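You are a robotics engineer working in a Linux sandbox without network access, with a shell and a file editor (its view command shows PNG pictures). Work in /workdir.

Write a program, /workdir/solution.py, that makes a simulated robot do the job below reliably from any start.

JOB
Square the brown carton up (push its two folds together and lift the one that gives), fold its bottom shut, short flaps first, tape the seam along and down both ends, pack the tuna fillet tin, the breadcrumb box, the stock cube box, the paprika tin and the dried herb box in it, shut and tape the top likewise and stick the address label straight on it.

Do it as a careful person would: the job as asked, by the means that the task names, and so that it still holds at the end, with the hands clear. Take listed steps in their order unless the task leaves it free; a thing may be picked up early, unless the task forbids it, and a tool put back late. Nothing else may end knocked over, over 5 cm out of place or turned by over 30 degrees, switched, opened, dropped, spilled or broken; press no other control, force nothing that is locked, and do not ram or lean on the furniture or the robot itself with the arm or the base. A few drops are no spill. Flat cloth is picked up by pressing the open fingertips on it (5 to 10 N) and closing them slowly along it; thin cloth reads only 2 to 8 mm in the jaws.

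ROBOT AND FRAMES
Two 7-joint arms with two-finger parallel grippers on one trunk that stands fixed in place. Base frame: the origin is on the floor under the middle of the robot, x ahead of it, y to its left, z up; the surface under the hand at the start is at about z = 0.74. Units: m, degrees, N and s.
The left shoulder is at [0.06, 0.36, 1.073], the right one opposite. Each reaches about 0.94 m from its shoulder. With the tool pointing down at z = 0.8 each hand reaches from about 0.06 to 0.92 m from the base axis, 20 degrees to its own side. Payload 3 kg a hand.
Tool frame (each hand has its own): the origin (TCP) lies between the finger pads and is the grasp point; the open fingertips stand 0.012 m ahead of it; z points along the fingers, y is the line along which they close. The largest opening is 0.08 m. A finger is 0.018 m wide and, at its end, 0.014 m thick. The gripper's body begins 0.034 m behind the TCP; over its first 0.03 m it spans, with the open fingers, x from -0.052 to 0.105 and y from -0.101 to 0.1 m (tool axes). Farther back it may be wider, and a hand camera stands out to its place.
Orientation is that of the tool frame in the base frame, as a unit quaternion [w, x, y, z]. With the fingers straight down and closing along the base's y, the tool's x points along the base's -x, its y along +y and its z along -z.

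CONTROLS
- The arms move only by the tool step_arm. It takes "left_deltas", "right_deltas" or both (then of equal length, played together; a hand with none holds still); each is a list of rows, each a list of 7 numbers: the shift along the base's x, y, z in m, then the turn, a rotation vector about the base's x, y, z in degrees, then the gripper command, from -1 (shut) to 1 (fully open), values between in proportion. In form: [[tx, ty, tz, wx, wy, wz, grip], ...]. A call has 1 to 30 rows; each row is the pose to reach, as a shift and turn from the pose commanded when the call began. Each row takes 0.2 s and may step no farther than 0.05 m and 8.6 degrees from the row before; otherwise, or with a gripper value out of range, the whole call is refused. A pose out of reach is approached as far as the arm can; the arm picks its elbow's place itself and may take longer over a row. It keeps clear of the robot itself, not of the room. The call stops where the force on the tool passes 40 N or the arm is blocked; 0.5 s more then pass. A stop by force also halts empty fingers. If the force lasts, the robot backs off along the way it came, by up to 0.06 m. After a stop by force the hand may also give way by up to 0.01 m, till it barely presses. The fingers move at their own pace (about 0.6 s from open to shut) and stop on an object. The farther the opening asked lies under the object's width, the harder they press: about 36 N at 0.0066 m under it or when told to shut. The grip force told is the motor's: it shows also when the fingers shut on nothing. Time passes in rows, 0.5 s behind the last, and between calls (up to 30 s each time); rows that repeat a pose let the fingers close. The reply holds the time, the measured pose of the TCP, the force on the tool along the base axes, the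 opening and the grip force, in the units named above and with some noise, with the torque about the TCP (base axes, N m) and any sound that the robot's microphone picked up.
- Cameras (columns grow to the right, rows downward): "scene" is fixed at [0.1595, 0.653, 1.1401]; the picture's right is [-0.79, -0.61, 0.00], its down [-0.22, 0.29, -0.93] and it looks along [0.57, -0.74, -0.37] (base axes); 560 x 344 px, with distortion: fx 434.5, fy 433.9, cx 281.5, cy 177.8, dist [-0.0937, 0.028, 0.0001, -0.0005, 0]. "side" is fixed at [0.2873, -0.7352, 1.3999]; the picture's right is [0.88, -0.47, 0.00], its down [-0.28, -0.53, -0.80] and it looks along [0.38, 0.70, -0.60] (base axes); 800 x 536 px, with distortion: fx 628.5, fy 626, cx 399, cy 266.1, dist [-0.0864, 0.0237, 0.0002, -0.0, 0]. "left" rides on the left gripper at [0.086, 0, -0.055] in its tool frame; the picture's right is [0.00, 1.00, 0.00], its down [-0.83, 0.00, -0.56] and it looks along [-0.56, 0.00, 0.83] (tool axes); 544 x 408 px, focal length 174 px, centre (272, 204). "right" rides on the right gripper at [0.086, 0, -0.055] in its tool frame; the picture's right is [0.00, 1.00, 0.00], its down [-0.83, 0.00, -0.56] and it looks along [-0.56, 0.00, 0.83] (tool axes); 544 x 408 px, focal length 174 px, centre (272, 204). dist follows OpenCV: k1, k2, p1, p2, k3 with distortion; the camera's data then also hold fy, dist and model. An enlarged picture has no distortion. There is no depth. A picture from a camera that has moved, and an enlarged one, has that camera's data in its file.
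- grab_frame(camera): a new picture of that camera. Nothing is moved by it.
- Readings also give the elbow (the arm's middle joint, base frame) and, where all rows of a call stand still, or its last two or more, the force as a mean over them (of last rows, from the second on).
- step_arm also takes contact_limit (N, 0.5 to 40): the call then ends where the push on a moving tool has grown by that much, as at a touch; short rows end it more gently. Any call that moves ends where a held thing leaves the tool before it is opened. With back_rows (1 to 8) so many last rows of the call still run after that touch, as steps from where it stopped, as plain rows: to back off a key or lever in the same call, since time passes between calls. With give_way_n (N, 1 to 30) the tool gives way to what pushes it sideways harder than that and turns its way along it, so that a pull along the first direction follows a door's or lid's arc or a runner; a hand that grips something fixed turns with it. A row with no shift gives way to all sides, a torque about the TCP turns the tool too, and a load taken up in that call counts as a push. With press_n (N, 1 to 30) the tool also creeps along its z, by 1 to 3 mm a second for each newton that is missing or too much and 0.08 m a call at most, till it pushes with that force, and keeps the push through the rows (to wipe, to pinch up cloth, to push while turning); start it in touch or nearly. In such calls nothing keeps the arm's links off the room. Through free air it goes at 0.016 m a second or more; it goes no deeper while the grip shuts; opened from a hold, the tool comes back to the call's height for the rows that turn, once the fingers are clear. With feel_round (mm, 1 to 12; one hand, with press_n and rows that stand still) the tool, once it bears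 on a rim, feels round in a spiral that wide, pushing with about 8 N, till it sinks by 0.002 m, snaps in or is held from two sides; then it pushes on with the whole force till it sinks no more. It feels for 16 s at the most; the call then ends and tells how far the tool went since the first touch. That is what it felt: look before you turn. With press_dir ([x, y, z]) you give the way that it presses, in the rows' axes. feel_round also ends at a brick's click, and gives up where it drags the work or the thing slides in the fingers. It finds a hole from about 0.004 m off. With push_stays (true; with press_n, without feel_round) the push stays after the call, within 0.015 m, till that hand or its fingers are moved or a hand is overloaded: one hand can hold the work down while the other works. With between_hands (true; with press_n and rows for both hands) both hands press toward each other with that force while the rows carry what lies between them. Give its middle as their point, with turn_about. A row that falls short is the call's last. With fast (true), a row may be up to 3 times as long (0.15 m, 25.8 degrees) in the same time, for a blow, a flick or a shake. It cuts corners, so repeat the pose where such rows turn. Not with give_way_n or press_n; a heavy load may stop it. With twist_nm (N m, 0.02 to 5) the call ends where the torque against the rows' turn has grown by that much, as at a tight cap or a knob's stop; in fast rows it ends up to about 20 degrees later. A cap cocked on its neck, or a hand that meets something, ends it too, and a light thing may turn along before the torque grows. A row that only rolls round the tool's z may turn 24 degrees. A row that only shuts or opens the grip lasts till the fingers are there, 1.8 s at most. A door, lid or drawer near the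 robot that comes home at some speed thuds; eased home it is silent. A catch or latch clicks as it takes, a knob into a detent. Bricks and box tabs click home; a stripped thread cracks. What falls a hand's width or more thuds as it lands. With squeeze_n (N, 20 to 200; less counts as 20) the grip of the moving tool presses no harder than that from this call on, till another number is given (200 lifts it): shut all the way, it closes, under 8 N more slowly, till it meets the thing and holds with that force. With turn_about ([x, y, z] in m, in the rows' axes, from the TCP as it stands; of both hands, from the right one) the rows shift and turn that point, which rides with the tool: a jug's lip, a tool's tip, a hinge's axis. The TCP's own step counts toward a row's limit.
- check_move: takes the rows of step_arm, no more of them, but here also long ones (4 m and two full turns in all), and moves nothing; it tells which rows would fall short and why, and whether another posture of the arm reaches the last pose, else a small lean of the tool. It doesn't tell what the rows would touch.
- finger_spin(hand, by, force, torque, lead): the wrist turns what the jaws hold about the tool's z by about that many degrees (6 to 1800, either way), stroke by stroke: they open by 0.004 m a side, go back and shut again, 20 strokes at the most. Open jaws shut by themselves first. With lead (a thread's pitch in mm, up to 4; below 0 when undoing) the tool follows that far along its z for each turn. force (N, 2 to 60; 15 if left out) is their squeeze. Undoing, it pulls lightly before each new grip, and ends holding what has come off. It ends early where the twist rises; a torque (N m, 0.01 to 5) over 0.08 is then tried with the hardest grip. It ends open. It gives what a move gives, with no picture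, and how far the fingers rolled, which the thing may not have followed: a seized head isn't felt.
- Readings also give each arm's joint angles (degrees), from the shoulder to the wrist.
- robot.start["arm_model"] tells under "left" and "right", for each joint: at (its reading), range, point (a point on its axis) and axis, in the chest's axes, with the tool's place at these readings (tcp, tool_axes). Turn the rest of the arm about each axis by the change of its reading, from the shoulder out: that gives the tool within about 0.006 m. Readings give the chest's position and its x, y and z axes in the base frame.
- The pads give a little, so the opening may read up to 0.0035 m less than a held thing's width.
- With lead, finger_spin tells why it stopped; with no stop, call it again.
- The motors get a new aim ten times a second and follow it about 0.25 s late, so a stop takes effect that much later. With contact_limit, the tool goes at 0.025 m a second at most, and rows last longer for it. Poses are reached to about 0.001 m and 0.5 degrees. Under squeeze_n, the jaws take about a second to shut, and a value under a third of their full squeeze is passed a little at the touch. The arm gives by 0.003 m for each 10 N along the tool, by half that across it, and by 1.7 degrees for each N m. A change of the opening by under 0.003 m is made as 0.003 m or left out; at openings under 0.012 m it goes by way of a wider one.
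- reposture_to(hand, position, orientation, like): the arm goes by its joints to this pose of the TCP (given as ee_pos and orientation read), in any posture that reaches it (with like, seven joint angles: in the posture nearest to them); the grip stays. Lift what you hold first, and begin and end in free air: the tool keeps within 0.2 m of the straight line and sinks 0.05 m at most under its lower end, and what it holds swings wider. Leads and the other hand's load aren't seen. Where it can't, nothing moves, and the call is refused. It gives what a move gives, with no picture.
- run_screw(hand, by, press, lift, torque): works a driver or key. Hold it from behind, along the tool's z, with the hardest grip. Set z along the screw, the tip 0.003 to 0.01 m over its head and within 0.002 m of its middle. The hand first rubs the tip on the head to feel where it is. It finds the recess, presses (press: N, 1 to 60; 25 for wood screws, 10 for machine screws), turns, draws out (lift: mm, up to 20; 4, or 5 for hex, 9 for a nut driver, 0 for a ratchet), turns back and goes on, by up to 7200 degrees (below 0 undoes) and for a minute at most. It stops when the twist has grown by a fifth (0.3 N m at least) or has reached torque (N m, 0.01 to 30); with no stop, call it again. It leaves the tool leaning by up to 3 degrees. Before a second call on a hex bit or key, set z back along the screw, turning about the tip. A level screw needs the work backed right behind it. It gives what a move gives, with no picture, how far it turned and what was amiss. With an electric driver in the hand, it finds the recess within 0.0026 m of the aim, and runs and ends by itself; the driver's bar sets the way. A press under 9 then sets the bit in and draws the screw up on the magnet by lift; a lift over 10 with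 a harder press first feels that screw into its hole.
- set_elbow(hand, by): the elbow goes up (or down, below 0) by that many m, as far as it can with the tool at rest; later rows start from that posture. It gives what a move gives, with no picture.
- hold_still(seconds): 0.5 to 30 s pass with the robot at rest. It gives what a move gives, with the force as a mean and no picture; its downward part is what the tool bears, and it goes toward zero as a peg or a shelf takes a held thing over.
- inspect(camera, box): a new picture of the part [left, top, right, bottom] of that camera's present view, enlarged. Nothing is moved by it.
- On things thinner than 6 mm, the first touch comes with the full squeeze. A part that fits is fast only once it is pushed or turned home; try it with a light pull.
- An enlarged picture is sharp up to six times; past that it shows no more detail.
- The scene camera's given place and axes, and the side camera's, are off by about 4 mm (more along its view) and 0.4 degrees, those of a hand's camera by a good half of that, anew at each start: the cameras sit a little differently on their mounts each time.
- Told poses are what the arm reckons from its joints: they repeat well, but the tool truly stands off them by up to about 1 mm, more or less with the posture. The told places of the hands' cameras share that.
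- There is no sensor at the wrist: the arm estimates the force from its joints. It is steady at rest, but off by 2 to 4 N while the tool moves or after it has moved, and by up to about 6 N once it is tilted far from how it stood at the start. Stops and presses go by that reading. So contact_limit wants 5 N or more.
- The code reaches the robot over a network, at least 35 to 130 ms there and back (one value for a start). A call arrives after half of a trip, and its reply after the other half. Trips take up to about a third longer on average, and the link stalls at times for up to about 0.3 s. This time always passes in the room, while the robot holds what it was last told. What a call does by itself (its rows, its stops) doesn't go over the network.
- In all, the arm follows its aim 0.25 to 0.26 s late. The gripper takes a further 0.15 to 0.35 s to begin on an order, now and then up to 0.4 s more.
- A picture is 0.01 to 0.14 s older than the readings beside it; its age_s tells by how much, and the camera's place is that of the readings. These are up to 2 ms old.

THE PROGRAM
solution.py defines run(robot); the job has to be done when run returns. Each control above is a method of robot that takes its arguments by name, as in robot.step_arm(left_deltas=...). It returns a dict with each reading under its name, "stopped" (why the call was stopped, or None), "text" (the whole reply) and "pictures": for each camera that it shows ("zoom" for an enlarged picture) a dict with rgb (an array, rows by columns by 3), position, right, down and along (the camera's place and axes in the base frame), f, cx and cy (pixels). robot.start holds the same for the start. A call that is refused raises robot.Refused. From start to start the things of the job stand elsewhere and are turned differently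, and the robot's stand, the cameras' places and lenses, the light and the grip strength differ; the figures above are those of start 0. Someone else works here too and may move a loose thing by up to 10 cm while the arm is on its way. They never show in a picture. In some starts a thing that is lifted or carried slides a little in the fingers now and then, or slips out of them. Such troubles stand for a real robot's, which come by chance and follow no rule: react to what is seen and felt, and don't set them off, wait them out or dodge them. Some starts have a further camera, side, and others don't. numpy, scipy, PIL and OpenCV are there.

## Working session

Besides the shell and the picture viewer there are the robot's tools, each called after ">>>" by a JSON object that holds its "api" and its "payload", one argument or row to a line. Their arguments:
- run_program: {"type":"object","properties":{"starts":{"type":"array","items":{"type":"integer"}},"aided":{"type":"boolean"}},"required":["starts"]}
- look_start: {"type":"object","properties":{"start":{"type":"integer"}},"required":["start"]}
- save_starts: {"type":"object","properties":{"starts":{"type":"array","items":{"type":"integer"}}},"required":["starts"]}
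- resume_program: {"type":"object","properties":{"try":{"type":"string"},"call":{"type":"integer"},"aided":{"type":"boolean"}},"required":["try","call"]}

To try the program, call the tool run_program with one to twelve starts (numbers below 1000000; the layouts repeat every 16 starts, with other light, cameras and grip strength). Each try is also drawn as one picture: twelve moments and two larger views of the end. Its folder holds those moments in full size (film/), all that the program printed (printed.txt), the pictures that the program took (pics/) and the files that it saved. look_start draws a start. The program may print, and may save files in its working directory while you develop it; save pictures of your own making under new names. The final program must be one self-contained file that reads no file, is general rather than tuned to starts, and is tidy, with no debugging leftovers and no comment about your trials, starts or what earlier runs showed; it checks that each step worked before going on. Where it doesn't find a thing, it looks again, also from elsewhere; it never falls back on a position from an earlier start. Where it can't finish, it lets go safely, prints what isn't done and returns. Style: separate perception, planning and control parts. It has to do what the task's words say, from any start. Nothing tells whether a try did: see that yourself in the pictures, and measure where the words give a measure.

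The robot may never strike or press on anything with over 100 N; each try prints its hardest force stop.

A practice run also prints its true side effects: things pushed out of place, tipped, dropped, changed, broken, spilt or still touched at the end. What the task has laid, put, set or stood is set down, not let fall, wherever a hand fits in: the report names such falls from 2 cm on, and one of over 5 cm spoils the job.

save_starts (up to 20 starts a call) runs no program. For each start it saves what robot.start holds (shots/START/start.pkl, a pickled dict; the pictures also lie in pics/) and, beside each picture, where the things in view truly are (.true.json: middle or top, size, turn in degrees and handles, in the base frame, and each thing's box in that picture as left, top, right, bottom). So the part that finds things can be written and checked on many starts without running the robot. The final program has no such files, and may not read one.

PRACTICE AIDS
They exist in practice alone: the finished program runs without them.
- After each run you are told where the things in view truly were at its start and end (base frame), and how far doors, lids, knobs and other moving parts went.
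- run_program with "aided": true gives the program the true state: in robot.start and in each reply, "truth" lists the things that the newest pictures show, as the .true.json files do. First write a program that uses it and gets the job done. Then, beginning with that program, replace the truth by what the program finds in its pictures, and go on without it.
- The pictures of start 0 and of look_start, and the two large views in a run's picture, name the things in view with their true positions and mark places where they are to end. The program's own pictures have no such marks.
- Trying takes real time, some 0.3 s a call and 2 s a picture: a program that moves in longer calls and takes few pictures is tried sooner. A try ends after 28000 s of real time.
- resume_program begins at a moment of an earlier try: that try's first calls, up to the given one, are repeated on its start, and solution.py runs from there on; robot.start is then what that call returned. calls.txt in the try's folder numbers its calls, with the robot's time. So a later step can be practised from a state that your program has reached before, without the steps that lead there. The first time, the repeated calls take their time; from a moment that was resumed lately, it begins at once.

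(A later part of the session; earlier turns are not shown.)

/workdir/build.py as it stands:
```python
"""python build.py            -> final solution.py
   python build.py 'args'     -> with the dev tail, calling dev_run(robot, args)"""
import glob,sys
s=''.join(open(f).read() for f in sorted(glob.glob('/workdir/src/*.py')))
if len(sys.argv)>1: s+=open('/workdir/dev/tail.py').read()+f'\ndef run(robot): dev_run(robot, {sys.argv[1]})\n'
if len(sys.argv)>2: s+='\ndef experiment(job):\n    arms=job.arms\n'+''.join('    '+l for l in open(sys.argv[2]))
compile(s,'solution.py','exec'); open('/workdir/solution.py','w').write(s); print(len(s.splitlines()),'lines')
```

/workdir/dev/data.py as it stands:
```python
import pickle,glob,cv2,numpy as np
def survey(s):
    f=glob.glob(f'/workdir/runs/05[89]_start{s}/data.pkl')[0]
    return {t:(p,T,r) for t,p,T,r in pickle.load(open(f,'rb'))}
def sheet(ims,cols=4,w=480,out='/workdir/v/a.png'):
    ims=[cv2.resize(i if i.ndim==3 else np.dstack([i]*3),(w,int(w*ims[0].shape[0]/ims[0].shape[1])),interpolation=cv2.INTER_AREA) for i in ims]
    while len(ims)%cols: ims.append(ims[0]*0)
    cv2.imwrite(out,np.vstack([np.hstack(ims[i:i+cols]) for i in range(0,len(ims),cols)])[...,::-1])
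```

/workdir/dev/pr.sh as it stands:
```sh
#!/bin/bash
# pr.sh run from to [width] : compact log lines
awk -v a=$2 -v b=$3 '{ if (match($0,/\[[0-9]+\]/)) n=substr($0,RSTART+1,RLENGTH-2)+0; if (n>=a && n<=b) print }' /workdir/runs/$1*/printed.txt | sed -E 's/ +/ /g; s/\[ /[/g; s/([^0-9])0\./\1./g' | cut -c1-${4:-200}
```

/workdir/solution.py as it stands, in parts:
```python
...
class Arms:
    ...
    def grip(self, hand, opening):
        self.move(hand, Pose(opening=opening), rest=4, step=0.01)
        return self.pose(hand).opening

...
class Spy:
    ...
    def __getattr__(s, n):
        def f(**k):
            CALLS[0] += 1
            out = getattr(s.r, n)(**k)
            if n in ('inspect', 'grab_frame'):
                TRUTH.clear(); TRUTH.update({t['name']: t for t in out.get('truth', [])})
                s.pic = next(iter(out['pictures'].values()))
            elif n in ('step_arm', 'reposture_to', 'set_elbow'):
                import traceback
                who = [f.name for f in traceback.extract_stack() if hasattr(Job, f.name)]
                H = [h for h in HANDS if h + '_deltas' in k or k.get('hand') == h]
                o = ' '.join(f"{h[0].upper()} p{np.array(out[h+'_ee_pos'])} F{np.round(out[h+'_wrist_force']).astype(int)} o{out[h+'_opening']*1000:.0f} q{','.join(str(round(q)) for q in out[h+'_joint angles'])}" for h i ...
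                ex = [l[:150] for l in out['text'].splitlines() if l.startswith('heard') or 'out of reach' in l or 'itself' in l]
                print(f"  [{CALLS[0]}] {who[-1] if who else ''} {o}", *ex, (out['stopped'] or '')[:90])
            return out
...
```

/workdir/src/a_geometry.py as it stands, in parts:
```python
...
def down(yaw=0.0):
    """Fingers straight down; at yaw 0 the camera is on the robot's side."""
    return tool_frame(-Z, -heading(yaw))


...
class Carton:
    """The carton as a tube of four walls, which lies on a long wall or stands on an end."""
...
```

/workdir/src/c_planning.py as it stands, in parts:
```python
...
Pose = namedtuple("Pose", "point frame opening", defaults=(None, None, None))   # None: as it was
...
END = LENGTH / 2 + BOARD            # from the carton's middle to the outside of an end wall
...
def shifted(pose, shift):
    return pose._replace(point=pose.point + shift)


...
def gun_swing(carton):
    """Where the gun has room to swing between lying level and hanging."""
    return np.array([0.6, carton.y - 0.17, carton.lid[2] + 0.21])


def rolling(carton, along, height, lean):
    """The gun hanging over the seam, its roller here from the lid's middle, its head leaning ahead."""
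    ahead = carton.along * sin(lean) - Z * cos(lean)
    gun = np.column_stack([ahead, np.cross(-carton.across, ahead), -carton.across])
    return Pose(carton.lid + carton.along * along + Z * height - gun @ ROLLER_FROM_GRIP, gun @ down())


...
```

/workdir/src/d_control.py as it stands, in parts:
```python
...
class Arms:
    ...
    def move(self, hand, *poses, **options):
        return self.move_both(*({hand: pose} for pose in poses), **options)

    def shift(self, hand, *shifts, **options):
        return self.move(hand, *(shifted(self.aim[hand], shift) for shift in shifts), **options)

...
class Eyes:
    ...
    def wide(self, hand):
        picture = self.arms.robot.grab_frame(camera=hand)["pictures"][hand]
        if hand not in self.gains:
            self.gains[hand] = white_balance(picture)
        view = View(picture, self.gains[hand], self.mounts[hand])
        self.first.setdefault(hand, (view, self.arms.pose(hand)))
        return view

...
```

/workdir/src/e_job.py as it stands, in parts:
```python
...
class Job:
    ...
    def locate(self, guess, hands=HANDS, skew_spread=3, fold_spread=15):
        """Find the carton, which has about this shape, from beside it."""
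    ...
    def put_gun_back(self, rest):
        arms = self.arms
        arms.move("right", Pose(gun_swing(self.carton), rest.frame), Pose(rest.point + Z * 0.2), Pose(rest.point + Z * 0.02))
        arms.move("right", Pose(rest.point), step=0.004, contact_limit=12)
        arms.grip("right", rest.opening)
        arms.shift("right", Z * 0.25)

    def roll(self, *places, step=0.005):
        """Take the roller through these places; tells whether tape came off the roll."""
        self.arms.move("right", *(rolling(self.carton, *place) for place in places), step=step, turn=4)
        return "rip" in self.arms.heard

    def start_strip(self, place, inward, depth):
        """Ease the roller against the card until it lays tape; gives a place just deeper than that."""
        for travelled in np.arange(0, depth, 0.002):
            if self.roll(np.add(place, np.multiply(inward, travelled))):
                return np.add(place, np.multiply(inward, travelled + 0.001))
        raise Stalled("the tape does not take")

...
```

```bash
cd /workdir; cat > dev/e1.py <<'E'
job.carton=c=Carton(0.646,-0.3365,0,90,on_flaps=True,flaps=(90,)*4)
ready = rolling(c, END + 0.022, 0.03, 5)
arms.move("right", Pose(gun_swing(c)), Pose(frame=ready.frame), shifted(ready, -c.across * 0.03), rolling(c, END + 0.022, -0.07, 5), rest=1)
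for d in (0.012,0.008,0.005,0.003): job.roll((END+d,-0.07,5))
for h in np.arange(-0.064,0,0.006): print(round(h,3)); job.roll((END+0.003,h,5))
job.roll((END + 0.012, -0.002, 5), (END + 0.009, 0.012, 10), (END, 0.016, 15), (END - 0.006, 0.016, 25))
print('top'); p=job.start_strip((END - 0.006, 0.013, 25), (0, -1, 0), 0.016)
for d in (0.012,0.018,0.024,0.03,0.036): job.roll((END-d,p[1],25))
print('tear')
for h in (0.02,0.03,0.04,0.06,0.09): job.roll((END-0.036,h,25))
print('again'); job.roll((END-0.042,0.016,25))
for h in (0.011,0.009,0.007): job.roll((END-0.042,h,25))
for d in (0.05,0.06,0.07,0.08): job.roll((END-d,0.007,25))
E
python build.py 'first=99,setup=resumed("/workdir/runs/067_start14/state4.pkl")' dev/e1.py
```

```text
1697 lines
```

>>> {"api": "resume_program", "payload": {
  "try": "067_start14",
  "call": 99,
  "aided": true
}}

```text
start 14: the program ran to its end; ended at 259 s after 40 calls; force stops 0; side effects: rk carton back bottom is still touched; rk carton front bottom is still touched; rk gun is still touched; picture: runs/072_start14/film.png
truly, at the start (base frame, m): brown carton middle [0.692, -0.336, 0.744], turned -90.0 degrees; tuna fillet tin middle [0.591, 0.018, 0.753], turned -126.0 degrees; brown carton inside top [0.652, -0.336, 0.82], turned -90.0 degrees; breadcrumb box middle [0.708, 0.046, 0.756], turned -103.0 degrees; stock cube box middle [0.546, -0.128, 0.752], turned -86.0 degrees; paprika tin middle [0.61, -0.102, 0.755], turned 83.0 degrees; dried herb box middle [0.75, -0.07, 0.753], turned -74.0 degrees; address label middle [0.838, -0.078, 0.815], turned -103.0 degrees; brown carton back bottom flap middle [0.609, -0.486, 0.753], turned to 0.0 degrees (shut 90.0, open 0.0); brown carton right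 bottom flap middle [0.613, -0.521, 0.746], turned to -0.0 degrees (shut 90.0, open 0.0); brown carton front bottom flap middle [0.608, -0.336, 0.744], turned to 0.0 degrees (shut 90.0, open 0.0); brown carton left bottom flap middle [0.612, -0.301, 0.75], turned to 0.0 degrees (shut 90.0, open 0.0); brown carton back wall middle [0.692, -0.486, 0.753], turned to 178.0 degrees (shut 90.0, open 0.0); brown carton right wall middle [0.693, -0.521, 0.746], turned to 2.0 degrees (shut 90.0, open 0.0); brown carton left wall middle [0.692, -0.301, 0.75], turned to 2.0 degrees (shut 90.0, open 0.0); stepped side middle [0.735, 0.41, 0.835], turned 0.0 degrees
truly, at the end (base frame, m): brown carton middle [0.645, -0.26, 0.863], turned -180.0 degrees; tuna fillet tin middle [0.591, 0.018, 0.753], turned -126.0 degrees; brown carton inside top [0.645, -0.337, 0.903], turned -180.0 degrees; breadcrumb box middle [0.708, 0.046, 0.756], turned -103.0 degrees; stock cube box middle [0.546, -0.128, 0.752], turned -86.0 degrees; paprika tin middle [0.61, -0.102, 0.755], turned 83.0 degrees; dried herb box middle [0.75, -0.07, 0.753], turned -74.0 degrees; address label middle [0.838, -0.078, 0.815], turned -103.0 degrees; brown carton right bottom flap middle [0.572, -0.337, 0.905], turned to 90.0 degrees (shut 90.0, open 0.0); red tape gun middle [0.669, -0.337, 1.072], turned -1.0 degrees; brown carton right wall middle [0.534, -0.337, 0.863], turned to 90.4 degrees (shut 90.0, open 0.0); brown carton front bottom flap middle [0.645, -0.298, 0.909], turned to 90.3 degrees (shut 90.0, open 0.0); brown carton back bottom flap middle [0.646, -0.376, 0.909], turned to 90.3 degrees (shut 90.0, open 0.0); brown carton back wall middle [0.647, -0.414, 0.863], turned to 89.6 degrees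 (shut 90.0, open 0.0); brown carton left bottom flap middle [0.719, -0.337, 0.905], turned to 90.0 degrees (shut 90.0, open 0.0); brown carton right top flap middle [0.534, -0.337, 0.783], turned to 0.1 degrees (shut 90.0, open 0.0)
truly, parts that move: brown carton back bottom flap turns from 90 (shut) to 0 (open) degrees: 0 at the start, -87 to 90.3 on the way, 90.3 at the end; brown carton right bottom flap turns from 90 (shut) to 0 (open) degrees: -0 at the start, -0 to 120 on the way, 90 at the end; brown carton front bottom flap turns from 90 (shut) to 0 (open) degrees: 0 at the start, -88.7 to 90.3 on the way, 90.3 at the end; brown carton left bottom flap turns from 90 (shut) to 0 (open) degrees: 0 at the start, 0 to 119.1 on the way, 90 at the end; brown carton back wall turns from 90 (shut) to 0 (open) degrees: 178 at the start, 89.6 to 178 on the way, 89.6 at the end; brown carton right wall turns from 90 (shut) to 0 (open) degrees: 2 at the start, 2 to 90.4 on the way, 90.4 at the end; brown carton left wall turns from 90 (shut) to 0 (open) degrees: 2 at the start, 2 to 90.4 on the way, 90.4 at the end; brown carton back top flap turns from 90 (shut) to 0 (open) degrees: 0 at the start, -0.3 to 5.7 on the way, 5.7 at the end
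q-5,52,-17,68,93,110,54 
-0.04
  [11] roll R p[ 0.784 -0.335  1.053] F[ 5 -3 -8] o22 q-5,52,-17,68,93,110,54 
-0.034
  [12] roll R p[ 0.784 -0.335  1.058] F[ 5 -2 -7] o22 q-5,51,-17,68,93,110,54 
-0.028
  [13] roll R p[ 0.784 -0.335  1.064] F[ 5 -3 -8] o22 q-5,50,-17,68,93,110,55 
-0.022
  [14] roll R p[ 0.784 -0.335  1.07 ] F[ 5 -2 -7] o22 q-5,50,-17,68,93,110,56 
-0.016
  [15] roll R p[ 0.784 -0.335  1.077] F[ 6 -2 -8] o22 q-5,50,-17,69,93,110,56 
-0.01
  [16] roll R p[ 0.784 -0.335  1.083] F[ 5 -1 -8] o22 q-6,49,-17,68,93,110,56 
-0.004
  [17] roll R p[ 0.784 -0.335  1.088] F[ 5 -2 -7] o22 q-6,49,-17,68,93,110,57 
  [18] roll R p[ 0.71  -0.334  1.105] F[ 2 -2 -7] o22 q-2,34,-21,91,88,111,30 
top
  [19] roll R p[ 0.711 -0.335  1.101] F[ 2 -2 -7] o22 q-2,34,-20,91,89,111,30 
  [20] roll R p[ 0.71  -0.334  1.1  ] F[ 2 -2 -8] o22 q-2,34,-20,91,88,111,30 
  [21] roll R p[ 0.711 -0.335  1.099] F[ 3 -2 -5] o22 q-2,34,-20,91,88,111,29 
  [22] roll R p[ 0.711 -0.335  1.097] F[ 4 -2 -4] o22 q-2,34,-20,91,88,111,28 heard: rip 
  [23] roll R p[ 0.705 -0.335  1.097] F[ 6 -2 -1] o22 q-2,33,-20,92,88,111,27 
  [24] roll R p[ 0.699 -0.335  1.098] F[ 3 -1  0] o22 q-2,32,-21,94,88,111,27 
  [25] roll R p[ 0.693 -0.335  1.098] F[ 3 -1  0] o22 q-1,31,-21,95,87,111,26 
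  [26] roll R p[ 0.686 -0.335  1.098] F[ 2 -2  0] o22 q-1,30,-21,97,87,111,26 
  [27] roll R p[ 0.681 -0.335  1.097] F[ 3 -1  1] o22 q-1,30,-21,98,86,111,25 heard: rip 
tear
  [28] roll R p[ 0.681 -0.335  1.109] F[ 3 -2 -7] o22 q-1,28,-21,98,86,111,28 
  [29] roll R p[ 0.68  -0.335  1.119] F[ 2 -2 -7] o22 q-1,28,-21,98,86,111,28 
  [30] roll R p[ 0.68  -0.335  1.129] F[ 2 -2 -5] o22 q-1,27,-21,98,86,111,29 
  [31] roll R p[ 0.68  -0.335  1.148] F[ 1 -2 -7] o22 q1,26,-23,98,87,112,31 
  [32] roll R p[ 0.68  -0.335  1.179] F[ 2 -1 -7] o22 q0,24,-23,96,87,112,35 
again
  [33] roll R p[ 0.674 -0.335  1.105] F[ 1 -3 -7] o22 q0,28,-22,100,86,111,26 
  [34] roll R p[ 0.674 -0.335  1.1  ] F[ 3 -2 -7] o22 q0,28,-22,100,86,111,26 
  [35] roll R p[ 0.674 -0.335  1.099] F[ 1 -1 -1] o22 q0,28,-22,100,86,111,26 
  [36] roll R p[ 0.674 -0.335  1.099] F[ 1 -2  4] o22 q-1,28,-22,100,86,111,25 
  [37] roll R p[ 0.667 -0.335  1.098] F[ 4 -1  1] o22 q0,27,-22,102,85,111,24 heard: rip 
  [38] roll R p[ 0.657 -0.334  1.098] F[ 3 -2  1] o22 q0,26,-22,104,84,111,23 
  [39] roll R p[ 0.647 -0.334  1.099] F[ 3 -2  1] o22 q0,24,-22,106,84,111,22 heard: rip 
  [40] roll R p[ 0.637 -0.335  1.099] F[ 3 -1  1] o22 q0,23,-22,108,83,111,22
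```

```bash
cd /workdir; dev/pr.sh 072 1 11 100 | sed -E 's/ q[-0-9,]+//'
```

```text
 [1] R p[.6 -.507 1.12 ] F[2 -1 -6] o22 
 [2] R p[.802 -.335 1.022] F[1 -3 -6] o22 
 [3] roll R p[.792 -.335 1.023] F[2 -2 -7] o22 
 [4] roll R p[.788 -.334 1.023] F[2 -1 -7] o22 
 [5] roll R p[.786 -.335 1.023] F[4 -2 -7] o22 
 [6] roll R p[.784 -.335 1.023] F[6 -2 -8] o22 
-.064
 [7] roll R p[.784 -.335 1.029] F[6 -2 -7] o22 
-.058
 [8] roll R p[.784 -.335 1.035] F[6 -2 -8] o22 
-.052
 [9] roll R p[.784 -.335 1.04 ] F[4 -2 -8] o22 
-.046
 [10] roll R p[.784 -.335 1.046] F[5 -2 -8] o22 
-.04
 [11] roll R p[.784 -.335 1.053] F[5 -3 -8] o22 
-.034
```

```bash
cd /workdir; cat > dev/e1.py <<'E'
job.carton=c=Carton(0.646,-0.3365,0,90,on_flaps=True,flaps=(90,)*4)
def pic():
    job.eyes.wide('right'); t=TRUTH.get('red tape gun'); print('   gun',t and {k:t[k] for k in t if k not in('box','name')})
rest=arms.aim['right']; pic()
arms.shift('right',Z*0.03,step=0.005); pic()
arms.shift('right',Z*0.22); pic()
ready = rolling(c, END + 0.022, 0.03, 5)
arms.move("right", Pose(gun_swing(c)), Pose(frame=ready.frame)); pic()
arms.move("right", shifted(ready, -c.across * 0.03), rolling(c, END + 0.022, -0.07, 5), rest=1)
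job.roll((END-0.002,-0.07,5)); pic()
for h in np.arange(-0.064,0,0.006): print(round(h,3),end=''); job.roll((END-0.002,h,5))
job.roll((END + 0.012, -0.002, 5), (END + 0.009, 0.012, 10), (END, 0.016, 15), (END - 0.006, 0.016, 25)); pic()
print('top'); p=job.start_strip((END - 0.006, 0.013, 25), (0, -1, 0), 0.016)
job.roll((END-0.03,p[1],25)); pic()
job.roll((END-0.03,0.02,25),(END-0.09,0.02,25)); job.roll((END-0.09,p[1],25)); job.roll((END-0.11,p[1],25))
print('tear')
for y in (0.05,0.1,0.15,0.2): arms.shift('right',Z*0.03-Y*0.05)
job.put_gun_back(rest._replace(opening=0.05))
job.locate(c,['right'])
arms.move('right',Pose(np.array([0.79,-0.345,0.98]),down(90)),Pose(frame=down(175))); job.eyes.wide('right')
E
python build.py 'first=99,setup=resumed("/workdir/runs/067_start14/state4.pkl")' dev/e1.py
```

```text
1704 lines
```

>>> {"api": "resume_program", "payload": {
  "try": "067_start14",
  "call": 98,
  "aided": true
}}

```text
start 14: the program crashed; ended at 243 s after 32 calls; force stops 0; side effects: rk carton back bottom is still touched; rk carton front bottom is still touched; rk gun is still touched; picture: runs/073_start14/film.png
truly, at the start (base frame, m): brown carton middle [0.692, -0.336, 0.744], turned -90.0 degrees; tuna fillet tin middle [0.591, 0.018, 0.753], turned -126.0 degrees; brown carton inside top [0.652, -0.336, 0.82], turned -90.0 degrees; breadcrumb box middle [0.708, 0.046, 0.756], turned -103.0 degrees; stock cube box middle [0.546, -0.128, 0.752], turned -86.0 degrees; paprika tin middle [0.61, -0.102, 0.755], turned 83.0 degrees; dried herb box middle [0.75, -0.07, 0.753], turned -74.0 degrees; address label middle [0.838, -0.078, 0.815], turned -103.0 degrees; brown carton back bottom flap middle [0.609, -0.486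, 0.753], turned to 0.0 degrees (shut 90.0, open 0.0); brown carton right bottom flap middle [0.613, -0.521, 0.746], turned to -0.0 degrees (shut 90.0, open 0.0); brown carton front bottom flap middle [0.608, -0.336, 0.744], turned to 0.0 degrees (shut 90.0, open 0.0); brown carton left bottom flap middle [0.612, -0.301, 0.75], turned to 0.0 degrees (shut 90.0, open 0.0); brown carton back wall middle [0.692, -0.486, 0.753], turned to 178.0 degrees (shut 90.0, open 0.0); brown carton right wall middle [0.693, -0.521, 0.746], turned to 2.0 degrees (shut 90.0, open 0.0); brown carton left wall middle [0.692, -0.301, 0.75], turned to 2.0 degrees (shut 90.0, open 0.0); stepped side middle [0.735, 0.41, 0.835], turned 0.0 degrees
truly, at the end (base frame, m): brown carton middle [0.645, -0.26, 0.863], turned -180.0 degrees; tuna fillet tin middle [0.591, 0.018, 0.753], turned -126.0 degrees; brown carton inside top [0.645, -0.337, 0.903], turned -180.0 degrees; breadcrumb box middle [0.708, 0.046, 0.756], turned -103.0 degrees; stock cube box middle [0.546, -0.128, 0.752], turned -86.0 degrees; paprika tin middle [0.61, -0.102, 0.755], turned 83.0 degrees; dried herb box middle [0.75, -0.07, 0.753], turned -74.0 degrees; address label middle [0.838, -0.078, 0.815], turned -103.0 degrees; brown carton right bottom flap middle [0.572, -0.337, 0.905], turned to 89.7 degrees (shut 90.0, open 0.0); red tape gun middle [0.745, -0.334, 1.062], turned 11.0 degrees; brown carton right wall middle [0.534, -0.338, 0.863], turned to 90.4 degrees (shut 90.0, open 0.0); brown carton front bottom flap middle [0.645, -0.298, 0.909], turned to 90.0 degrees (shut 90.0, open 0.0); brown carton back bottom flap middle [0.646, -0.376, 0.909], turned to 90.0 degrees (shut 90.0, open 0.0); brown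 carton back wall middle [0.647, -0.414, 0.863], turned to 89.6 degrees (shut 90.0, open 0.0); brown carton left bottom flap middle [0.719, -0.337, 0.905], turned to 89.7 degrees (shut 90.0, open 0.0); brown carton right top flap middle [0.534, -0.338, 0.783], turned to 0.1 degrees (shut 90.0, open 0.0)
truly, parts that move: brown carton back bottom flap turns from 90 (shut) to 0 (open) degrees: 0 at the start, -87 to 90.3 on the way, 90 at the end; brown carton right bottom flap turns from 90 (shut) to 0 (open) degrees: -0 at the start, -0 to 120 on the way, 89.7 at the end; brown carton front bottom flap turns from 90 (shut) to 0 (open) degrees: 0 at the start, -88.7 to 90.3 on the way, 90 at the end; brown carton left bottom flap turns from 90 (shut) to 0 (open) degrees: 0 at the start, 0 to 119.1 on the way, 89.7 at the end; brown carton back wall turns from 90 (shut) to 0 (open) degrees: 178 at the start, 89.6 to 178 on the way, 89.6 at the end; brown carton right wall turns from 90 (shut) to 0 (open) degrees: 2 at the start, 2 to 90.4 on the way, 90.4 at the end; brown carton left wall turns from 90 (shut) to 0 (open) degrees: 2 at the start, 2 to 90.4 on the way, 90.4 at the end; brown carton back top flap turns from 90 (shut) to 0 (open) degrees: 0 at the start, -0.3 to 5.7 on the way, 5.7 at the end
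8,70,94,111,52 
-0.04  [16] roll R p[ 0.779 -0.335  1.052] F[ 6 -1 -8] o22 q-5,51,-18,70,94,111,53 heard: rip 
-0.034  [17] roll R p[ 0.779 -0.335  1.058] F[ 6 -2 -8] o22 q-5,50,-18,70,94,111,53 heard: rip 
-0.028  [18] roll R p[ 0.779 -0.335  1.065] F[ 5 -1 -8] o22 q-5,50,-18,70,94,111,54 
-0.022  [19] roll R p[ 0.779 -0.335  1.07 ] F[ 6 -1 -8] o22 q-5,49,-18,70,94,111,54 
-0.016  [20] roll R p[ 0.778 -0.335  1.076] F[ 6 -1 -8] o22 q-5,49,-18,70,94,111,54 
-0.01  [21] roll R p[ 0.779 -0.335  1.081] F[ 6 -2 -8] o22 q-5,48,-18,70,94,111,55 heard: rip 
-0.004  [22] roll R p[ 0.779 -0.335  1.089] F[ 4 -2 -7] o22 q-5,48,-18,70,93,111,56 
  [23] roll R p[ 0.71  -0.335  1.104] F[ 2 -2 -7] o22 q-1,34,-21,91,89,112,30 
   gun {'centre': [0.742, -0.334, 1.076], 'size': [0.307, 0.125, 0.058], 'yaw': 12.0, 'tilt': 95, 'foot_top_z': [0.909, 1.243], 'handles': [[0.687, -0.342, 1.153]]}
top
  [25] roll R p[ 0.71  -0.335  1.101] F[ 2 -2 -6] o22 q-1,34,-21,91,89,112,29 
  [26] roll R p[ 0.71  -0.335  1.099] F[ 2 -2 -5] o22 q-1,34,-21,91,89,112,29 
  [27] roll R p[ 0.71  -0.334  1.097] F[ 3 -1 -5] o22 q-1,35,-21,91,89,112,28 
  [28] roll R p[ 0.711 -0.335  1.095] F[ 5 -2 -5] o22 q-2,35,-21,90,89,112,28 
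  [29] roll R p[ 0.71  -0.334  1.094] F[ 5 -1 -4] o22 q-2,35,-21,91,89,112,27 
  [30] roll R p[ 0.711 -0.335  1.093] F[ 5 -3 -3] o22 q-2,35,-21,91,89,112,27 
  [31] roll R p[ 0.711 -0.335  1.091] F[ 5 -1 -1] o22 q-2,35,-21,91,89,112,27 
  [32] roll R p[ 0.711 -0.335  1.088] F[ 5 -2 -4] o22 q-2,36,-21,91,89,112,27 
Traceback (most recent call last):
  File "solution.py", line 1681, in run
    def run(robot): dev_run(robot, first=99,setup=resumed("/workdir/runs/067_start14/state4.pkl"))
                    ~~~~~~~^^^^^^^^^^^^^^^^^^^^^^^^^^^^^^^^^^^^^^^^^^^^^^^^^^^^^^^^^^^^^^^^^^^^^^^
  File "solution.py", line 1652, in dev_run
    if 'experiment' in globals(): experiment(job)
                                  ~~~~~~~~~~^^^^^
  File "solution.py", line 1697, in experiment
    print('top'); p=job.start_strip((END - 0.006, 0.013, 25), (0, -1, 0), 0.016)
                    ~~~~~~~~~~~~~~~^^^^^^^^^^^^^^^^^^^^^^^^^^^^^^^^^^^^^^^^^^^^^
  File "solution.py", line 1394, in start_strip
    raise Stalled("the tape does not take")
<run_path>.Stalled: the tape does not take
```

```bash
cd /workdir; dev/pr.sh 073 1 16 170 | sed -E 's/ q[-0-9,]+//'; cd dev; python - <<'E'
import pickle
from data import sheet
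A=pickle.load(open('/workdir/runs/073_start14/data.pkl','rb'))
sheet([d['picture']['rgb'] for d in A],cols=3,w=544)
E
```

```text
 [2] R p[.668 -.753 .796] F[0 0 -4] o22 
 gun {'centre': [.705, -.735, .799], 'size': [.307, .125, .058], 'yaw': 1.0, 'tilt': 0, 'foot_top_z': [.77, .828], 'handles': [[.612, -.754, .799]]}
 [4] R p[.667 -.752 1.016] F[1 -1 -4] o22 
 gun {'centre': [.705, -.735, 1.014], 'size': [.307, .125, .058], 'yaw': 1.0, 'tilt': 6, 'foot_top_z': [.97, 1.058], 'handles': [[.612, -.753, 1.023]]}
 [6] R p[.6 -.507 1.119] F[2 -2 -7] o22 
 [7] R p[.6 -.507 1.119] F[2 -2 -8] o22 
 gun {'centre': [.621, -.506, 1.082], 'size': [.307, .125, .058], 'yaw': 45.0, 'tilt': 95, 'foot_top_z': [.922, 1.243], 'handles': [[.595, -.514, 1.174]]}
 [9] R p[.802 -.335 1.021] F[2 -2 -7] o22 
 [10] roll R p[.778 -.335 1.022] F[6 -2 -7] o22 
 gun {'centre': [.801, -.334, .987], 'size': [.307, .125, .058], 'yaw': 31.0, 'tilt': 95, 'foot_top_z': [.824, 1.15], 'handles': [[.77, -.342, 1.077]]}
-.064 [12] roll R p[.778 -.335 1.028] F[6 -2 -8] o22 
-.058 [13] roll R p[.779 -.335 1.034] F[6 -2 -7] o22 
-.052 [14] roll R p[.779 -.335 1.04 ] F[6 -2 -8] o22 
-.046 [15] roll R p[.779 -.335 1.047] F[5 -3 -7] o22 
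-.04 [16] roll R p[.779 -.335 1.052] F[6 -1 -8] o22 heard: rip 
```

View /workdir/v/a.png

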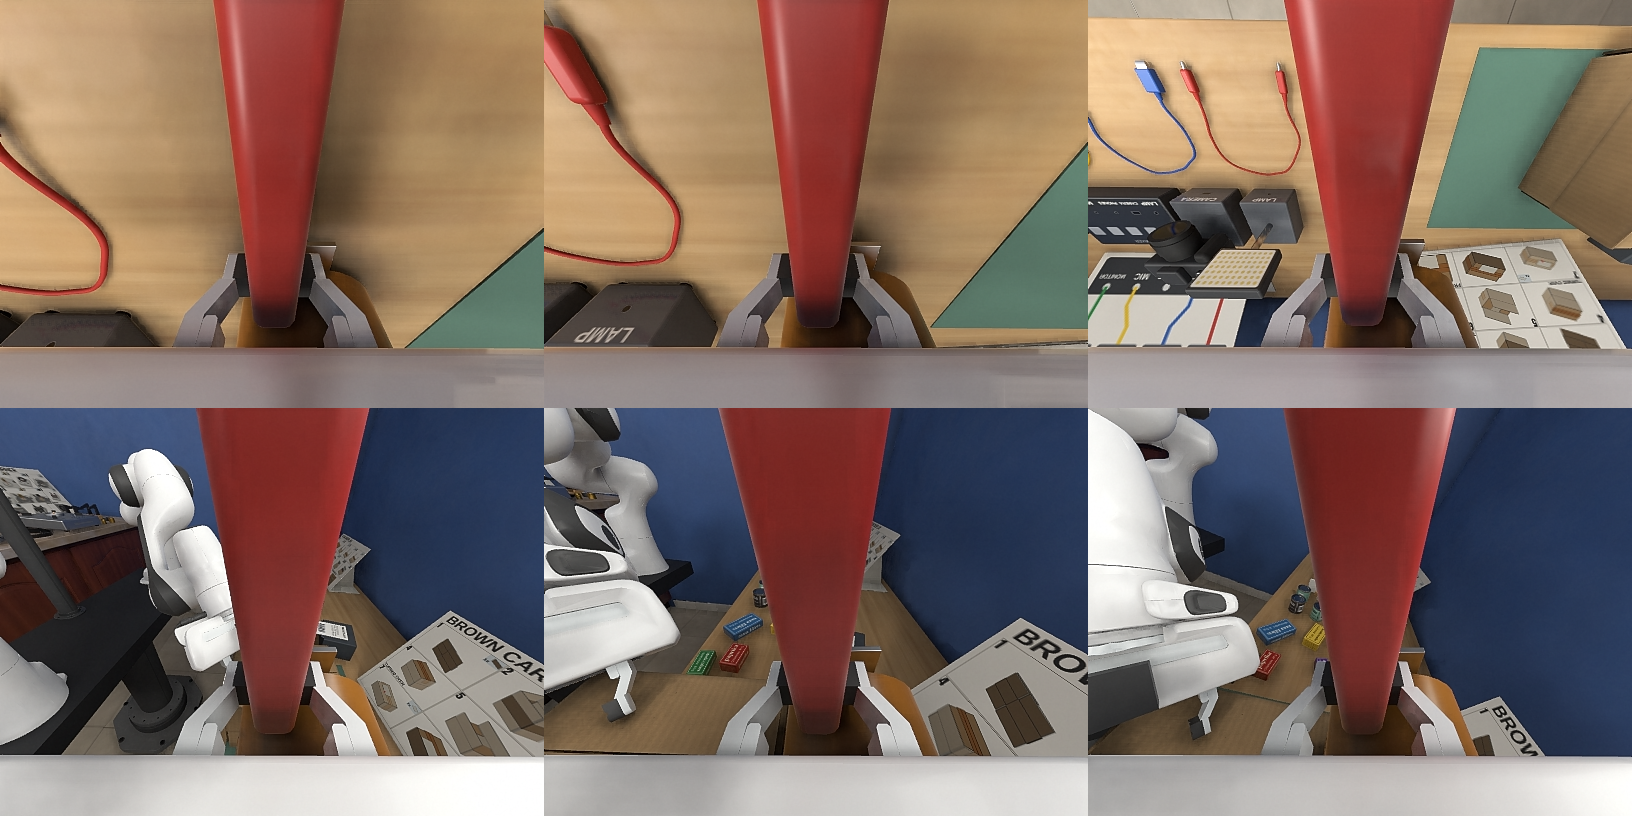

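```bash
cd /workdir; cat > dev/e1.py <<'E'
rest=arms.aim['right']
def pic(tag):
    job.eyes.wide('right'); t=TRUTH.get('red tape gun'); print('  ',tag,t and (t['centre'],t['tilt'],t['foot_top_z']),arms.reading['right_wrist_torque'],arms.reading['right_grasp_force'],arms.reading['right_opening'])
for dx,dz in ((0,0),(0.004,0),(0.004,0.005),(0.004,-0.005),(0.004,-0.009),(0.004,0.009)):
    arms.grip('right',0.05); g=shifted(rest,X*dx+Z*dz)._replace(opening=0.05)
    arms.move('right',g,step=0.004,rest=1); arms.grip('right',0); print(dx,dz)
    arms.shift('right',Z*0.02,step=0.003,rest=2); pic('slow')
    arms.shift('right',Z*0.1,step=0.05,rest=2); pic('brisk')
    arms.move('right',Pose(g.point+Z*0.04),Pose(g.point-Z*0.001),step=0.008,rest=1); pic('down')
E
python build.py 'first=99,setup=resumed("/workdir/runs/067_start14/state4.pkl")' dev/e1.py; python - <<'E'
s=open('/workdir/solution.py').read().replace('''                print(f"  [{CALLS[0]}] {who''','''                if 0: print(f"  [{CALLS[0]}] {who''')
open('/workdir/solution.py','w').write(s)
E
```

```text
1693 lines
```

>>> {"api": "resume_program", "payload": {
  "try": "067_start14",
  "call": 98,
  "aided": true
}}

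```text
start 14: the program ran to its end; ended at 288 s after 54 calls; force stops 0; side effects: rk carton back bottom is still touched; rk carton front bottom is still touched; rk gun is still touched; picture: runs/074_start14/film.png
truly, at the start (base frame, m): brown carton middle [0.692, -0.336, 0.744], turned -90.0 degrees; tuna fillet tin middle [0.591, 0.018, 0.753], turned -126.0 degrees; brown carton inside top [0.652, -0.336, 0.82], turned -90.0 degrees; breadcrumb box middle [0.708, 0.046, 0.756], turned -103.0 degrees; stock cube box middle [0.546, -0.128, 0.752], turned -86.0 degrees; paprika tin middle [0.61, -0.102, 0.755], turned 83.0 degrees; dried herb box middle [0.75, -0.07, 0.753], turned -74.0 degrees; address label middle [0.838, -0.078, 0.815], turned -103.0 degrees; brown carton back bottom flap middle [0.609, -0.486, 0.753], turned to 0.0 degrees (shut 90.0, open 0.0); brown carton right bottom flap middle [0.613, -0.521, 0.746], turned to -0.0 degrees (shut 90.0, open 0.0); brown carton front bottom flap middle [0.608, -0.336, 0.744], turned to 0.0 degrees (shut 90.0, open 0.0); brown carton left bottom flap middle [0.612, -0.301, 0.75], turned to 0.0 degrees (shut 90.0, open 0.0); brown carton back wall middle [0.692, -0.486, 0.753], turned to 178.0 degrees (shut 90.0, open 0.0); brown carton right wall middle [0.693, -0.521, 0.746], turned to 2.0 degrees (shut 90.0, open 0.0); brown carton left wall middle [0.692, -0.301, 0.75], turned to 2.0 degrees (shut 90.0, open 0.0); stepped side middle [0.735, 0.41, 0.835], turned 0.0 degrees
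truly, at the end (base frame, m): brown carton middle [0.645, -0.26, 0.863], turned -180.0 degrees; tuna fillet tin middle [0.591, 0.018, 0.753], turned -126.0 degrees; brown carton inside top [0.645, -0.337, 0.903], turned -180.0 degrees; breadcrumb box middle [0.708, 0.046, 0.756], turned -103.0 degrees; stock cube box middle [0.546, -0.128, 0.752], turned -86.0 degrees; paprika tin middle [0.61, -0.102, 0.755], turned 83.0 degrees; dried herb box middle [0.75, -0.07, 0.753], turned -74.0 degrees; address label middle [0.838, -0.078, 0.815], turned -103.0 degrees; brown carton right bottom flap middle [0.572, -0.337, 0.905], turned to 89.7 degrees (shut 90.0, open 0.0); red tape gun middle [0.706, -0.735, 0.769], turned 1.0 degrees; brown carton right wall middle [0.534, -0.338, 0.863], turned to 90.4 degrees (shut 90.0, open 0.0); brown carton front bottom flap middle [0.645, -0.298, 0.909], turned to 90.0 degrees (shut 90.0, open 0.0); brown carton back bottom flap middle [0.647, -0.375, 0.909], turned to 90.0 degrees (shut 90.0, open 0.0); brown carton back wall middle [0.647, -0.414, 0.863], turned to 89.6 degrees (shut 90.0, open 0.0); brown carton left bottom flap middle [0.72, -0.337, 0.905], turned to 89.7 degrees (shut 90.0, open 0.0); brown carton right top flap middle [0.534, -0.337, 0.783], turned to 0.1 degrees (shut 90.0, open 0.0)
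truly, parts that move: brown carton back bottom flap turns from 90 (shut) to 0 (open) degrees: 0 at the start, 0 to 90 on the way, 90 at the end; brown carton right bottom flap turns from 90 (shut) to 0 (open) degrees: -0 at the start, -0 to 89.7 on the way, 89.7 at the end; brown carton front bottom flap turns from 90 (shut) to 0 (open) degrees: 0 at the start, 0 to 90 on the way, 90 at the end; brown carton left bottom flap turns from 90 (shut) to 0 (open) degrees: 0 at the start, 0 to 89.7 on the way, 89.7 at the end; brown carton back wall turns from 90 (shut) to 0 (open) degrees: 178 at the start, 89.6 to 178 on the way, 89.6 at the end; brown carton right wall turns from 90 (shut) to 0 (open) degrees: 2 at the start, 2 to 90.4 on the way, 90.4 at the end; brown carton left wall turns from 90 (shut) to 0 (open) degrees: 2 at the start, 2 to 2 on the way, 2 at the end; brown carton right top flap turns from 90 (shut) to 0 (open) degrees: 0.1 at the start, 0.1 to 0.1 on the way, 0.1 at the end
0 0
   slow ([0.705, -0.735, 0.789], 0, [0.76, 0.819]) [-0.05, 0.58, -0.09] 25.3 0.022
   brisk ([0.705, -0.735, 0.884], 7, [0.836, 0.932]) [0.06, 0.3, -0.11] 25.3 0.022
   down ([0.706, -0.735, 0.769], 0, [0.74, 0.798]) [-0.06, -0.05, 0.13] 24.9 0.022
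0.004 0
   slow ([0.706, -0.735, 0.789], 0, [0.76, 0.818]) [0.02, 0.3, 0.01] 25.0 0.022
   brisk ([0.706, -0.735, 0.885], 5, [0.842, 0.928]) [0.15, 0.29, -0.01] 25.0 0.022
   down ([0.707, -0.735, 0.769], 0, [0.74, 0.798]) [-0.08, -0.19, 0.19] 24.8 0.022
0.004 0.005
   slow ([0.706, -0.735, 0.789], 0, [0.76, 0.818]) [0.19, 0.68, 0.07] 24.8 0.022
   brisk ([0.707, -0.735, 0.889], 0, [0.859, 0.919]) [-0.03, 0.51, -0.08] 24.9 0.022
   down ([0.707, -0.735, 0.769], 0, [0.74, 0.798]) [0.25, 0.06, 0.02] 24.8 0.022
0.004 -0.005
   slow ([0.708, -0.735, 0.788], 0, [0.759, 0.818]) [0.05, 0.44, 0.02] 24.7 0.022
   brisk ([0.707, -0.735, 0.886], 4, [0.847, 0.925]) [-0.01, 0.3, -0.01] 25.4 0.022
   down ([0.708, -0.735, 0.769], 0, [0.74, 0.798]) [-0.07, 0.02, 0.18] 24.9 0.022
0.004 -0.009
   slow ([0.706, -0.735, 0.789], 0, [0.76, 0.818]) [0.0, 0.34, 0.02] 25.0 0.022
   brisk ([0.707, -0.735, 0.886], 4, [0.845, 0.927]) [0.05, 0.29, 0.15] 25.1 0.022
   down ([0.707, -0.735, 0.769], 0, [0.74, 0.798]) [-0.03, -0.1, 0.05] 24.8 0.022
0.004 0.009
   slow ([0.706, -0.735, 0.788], 1, [0.758, 0.819]) [0.2, 0.4, -0.06] 24.9 0.022
   brisk ([0.706, -0.735, 0.888], 1, [0.857, 0.919]) [0.24, 0.33, 0.04] 25.3 0.022
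   down ([0.706, -0.736, 0.769], 0, [0.74, 0.798]) [0.24, 0.35, 0.12] 24.7 0.022
```

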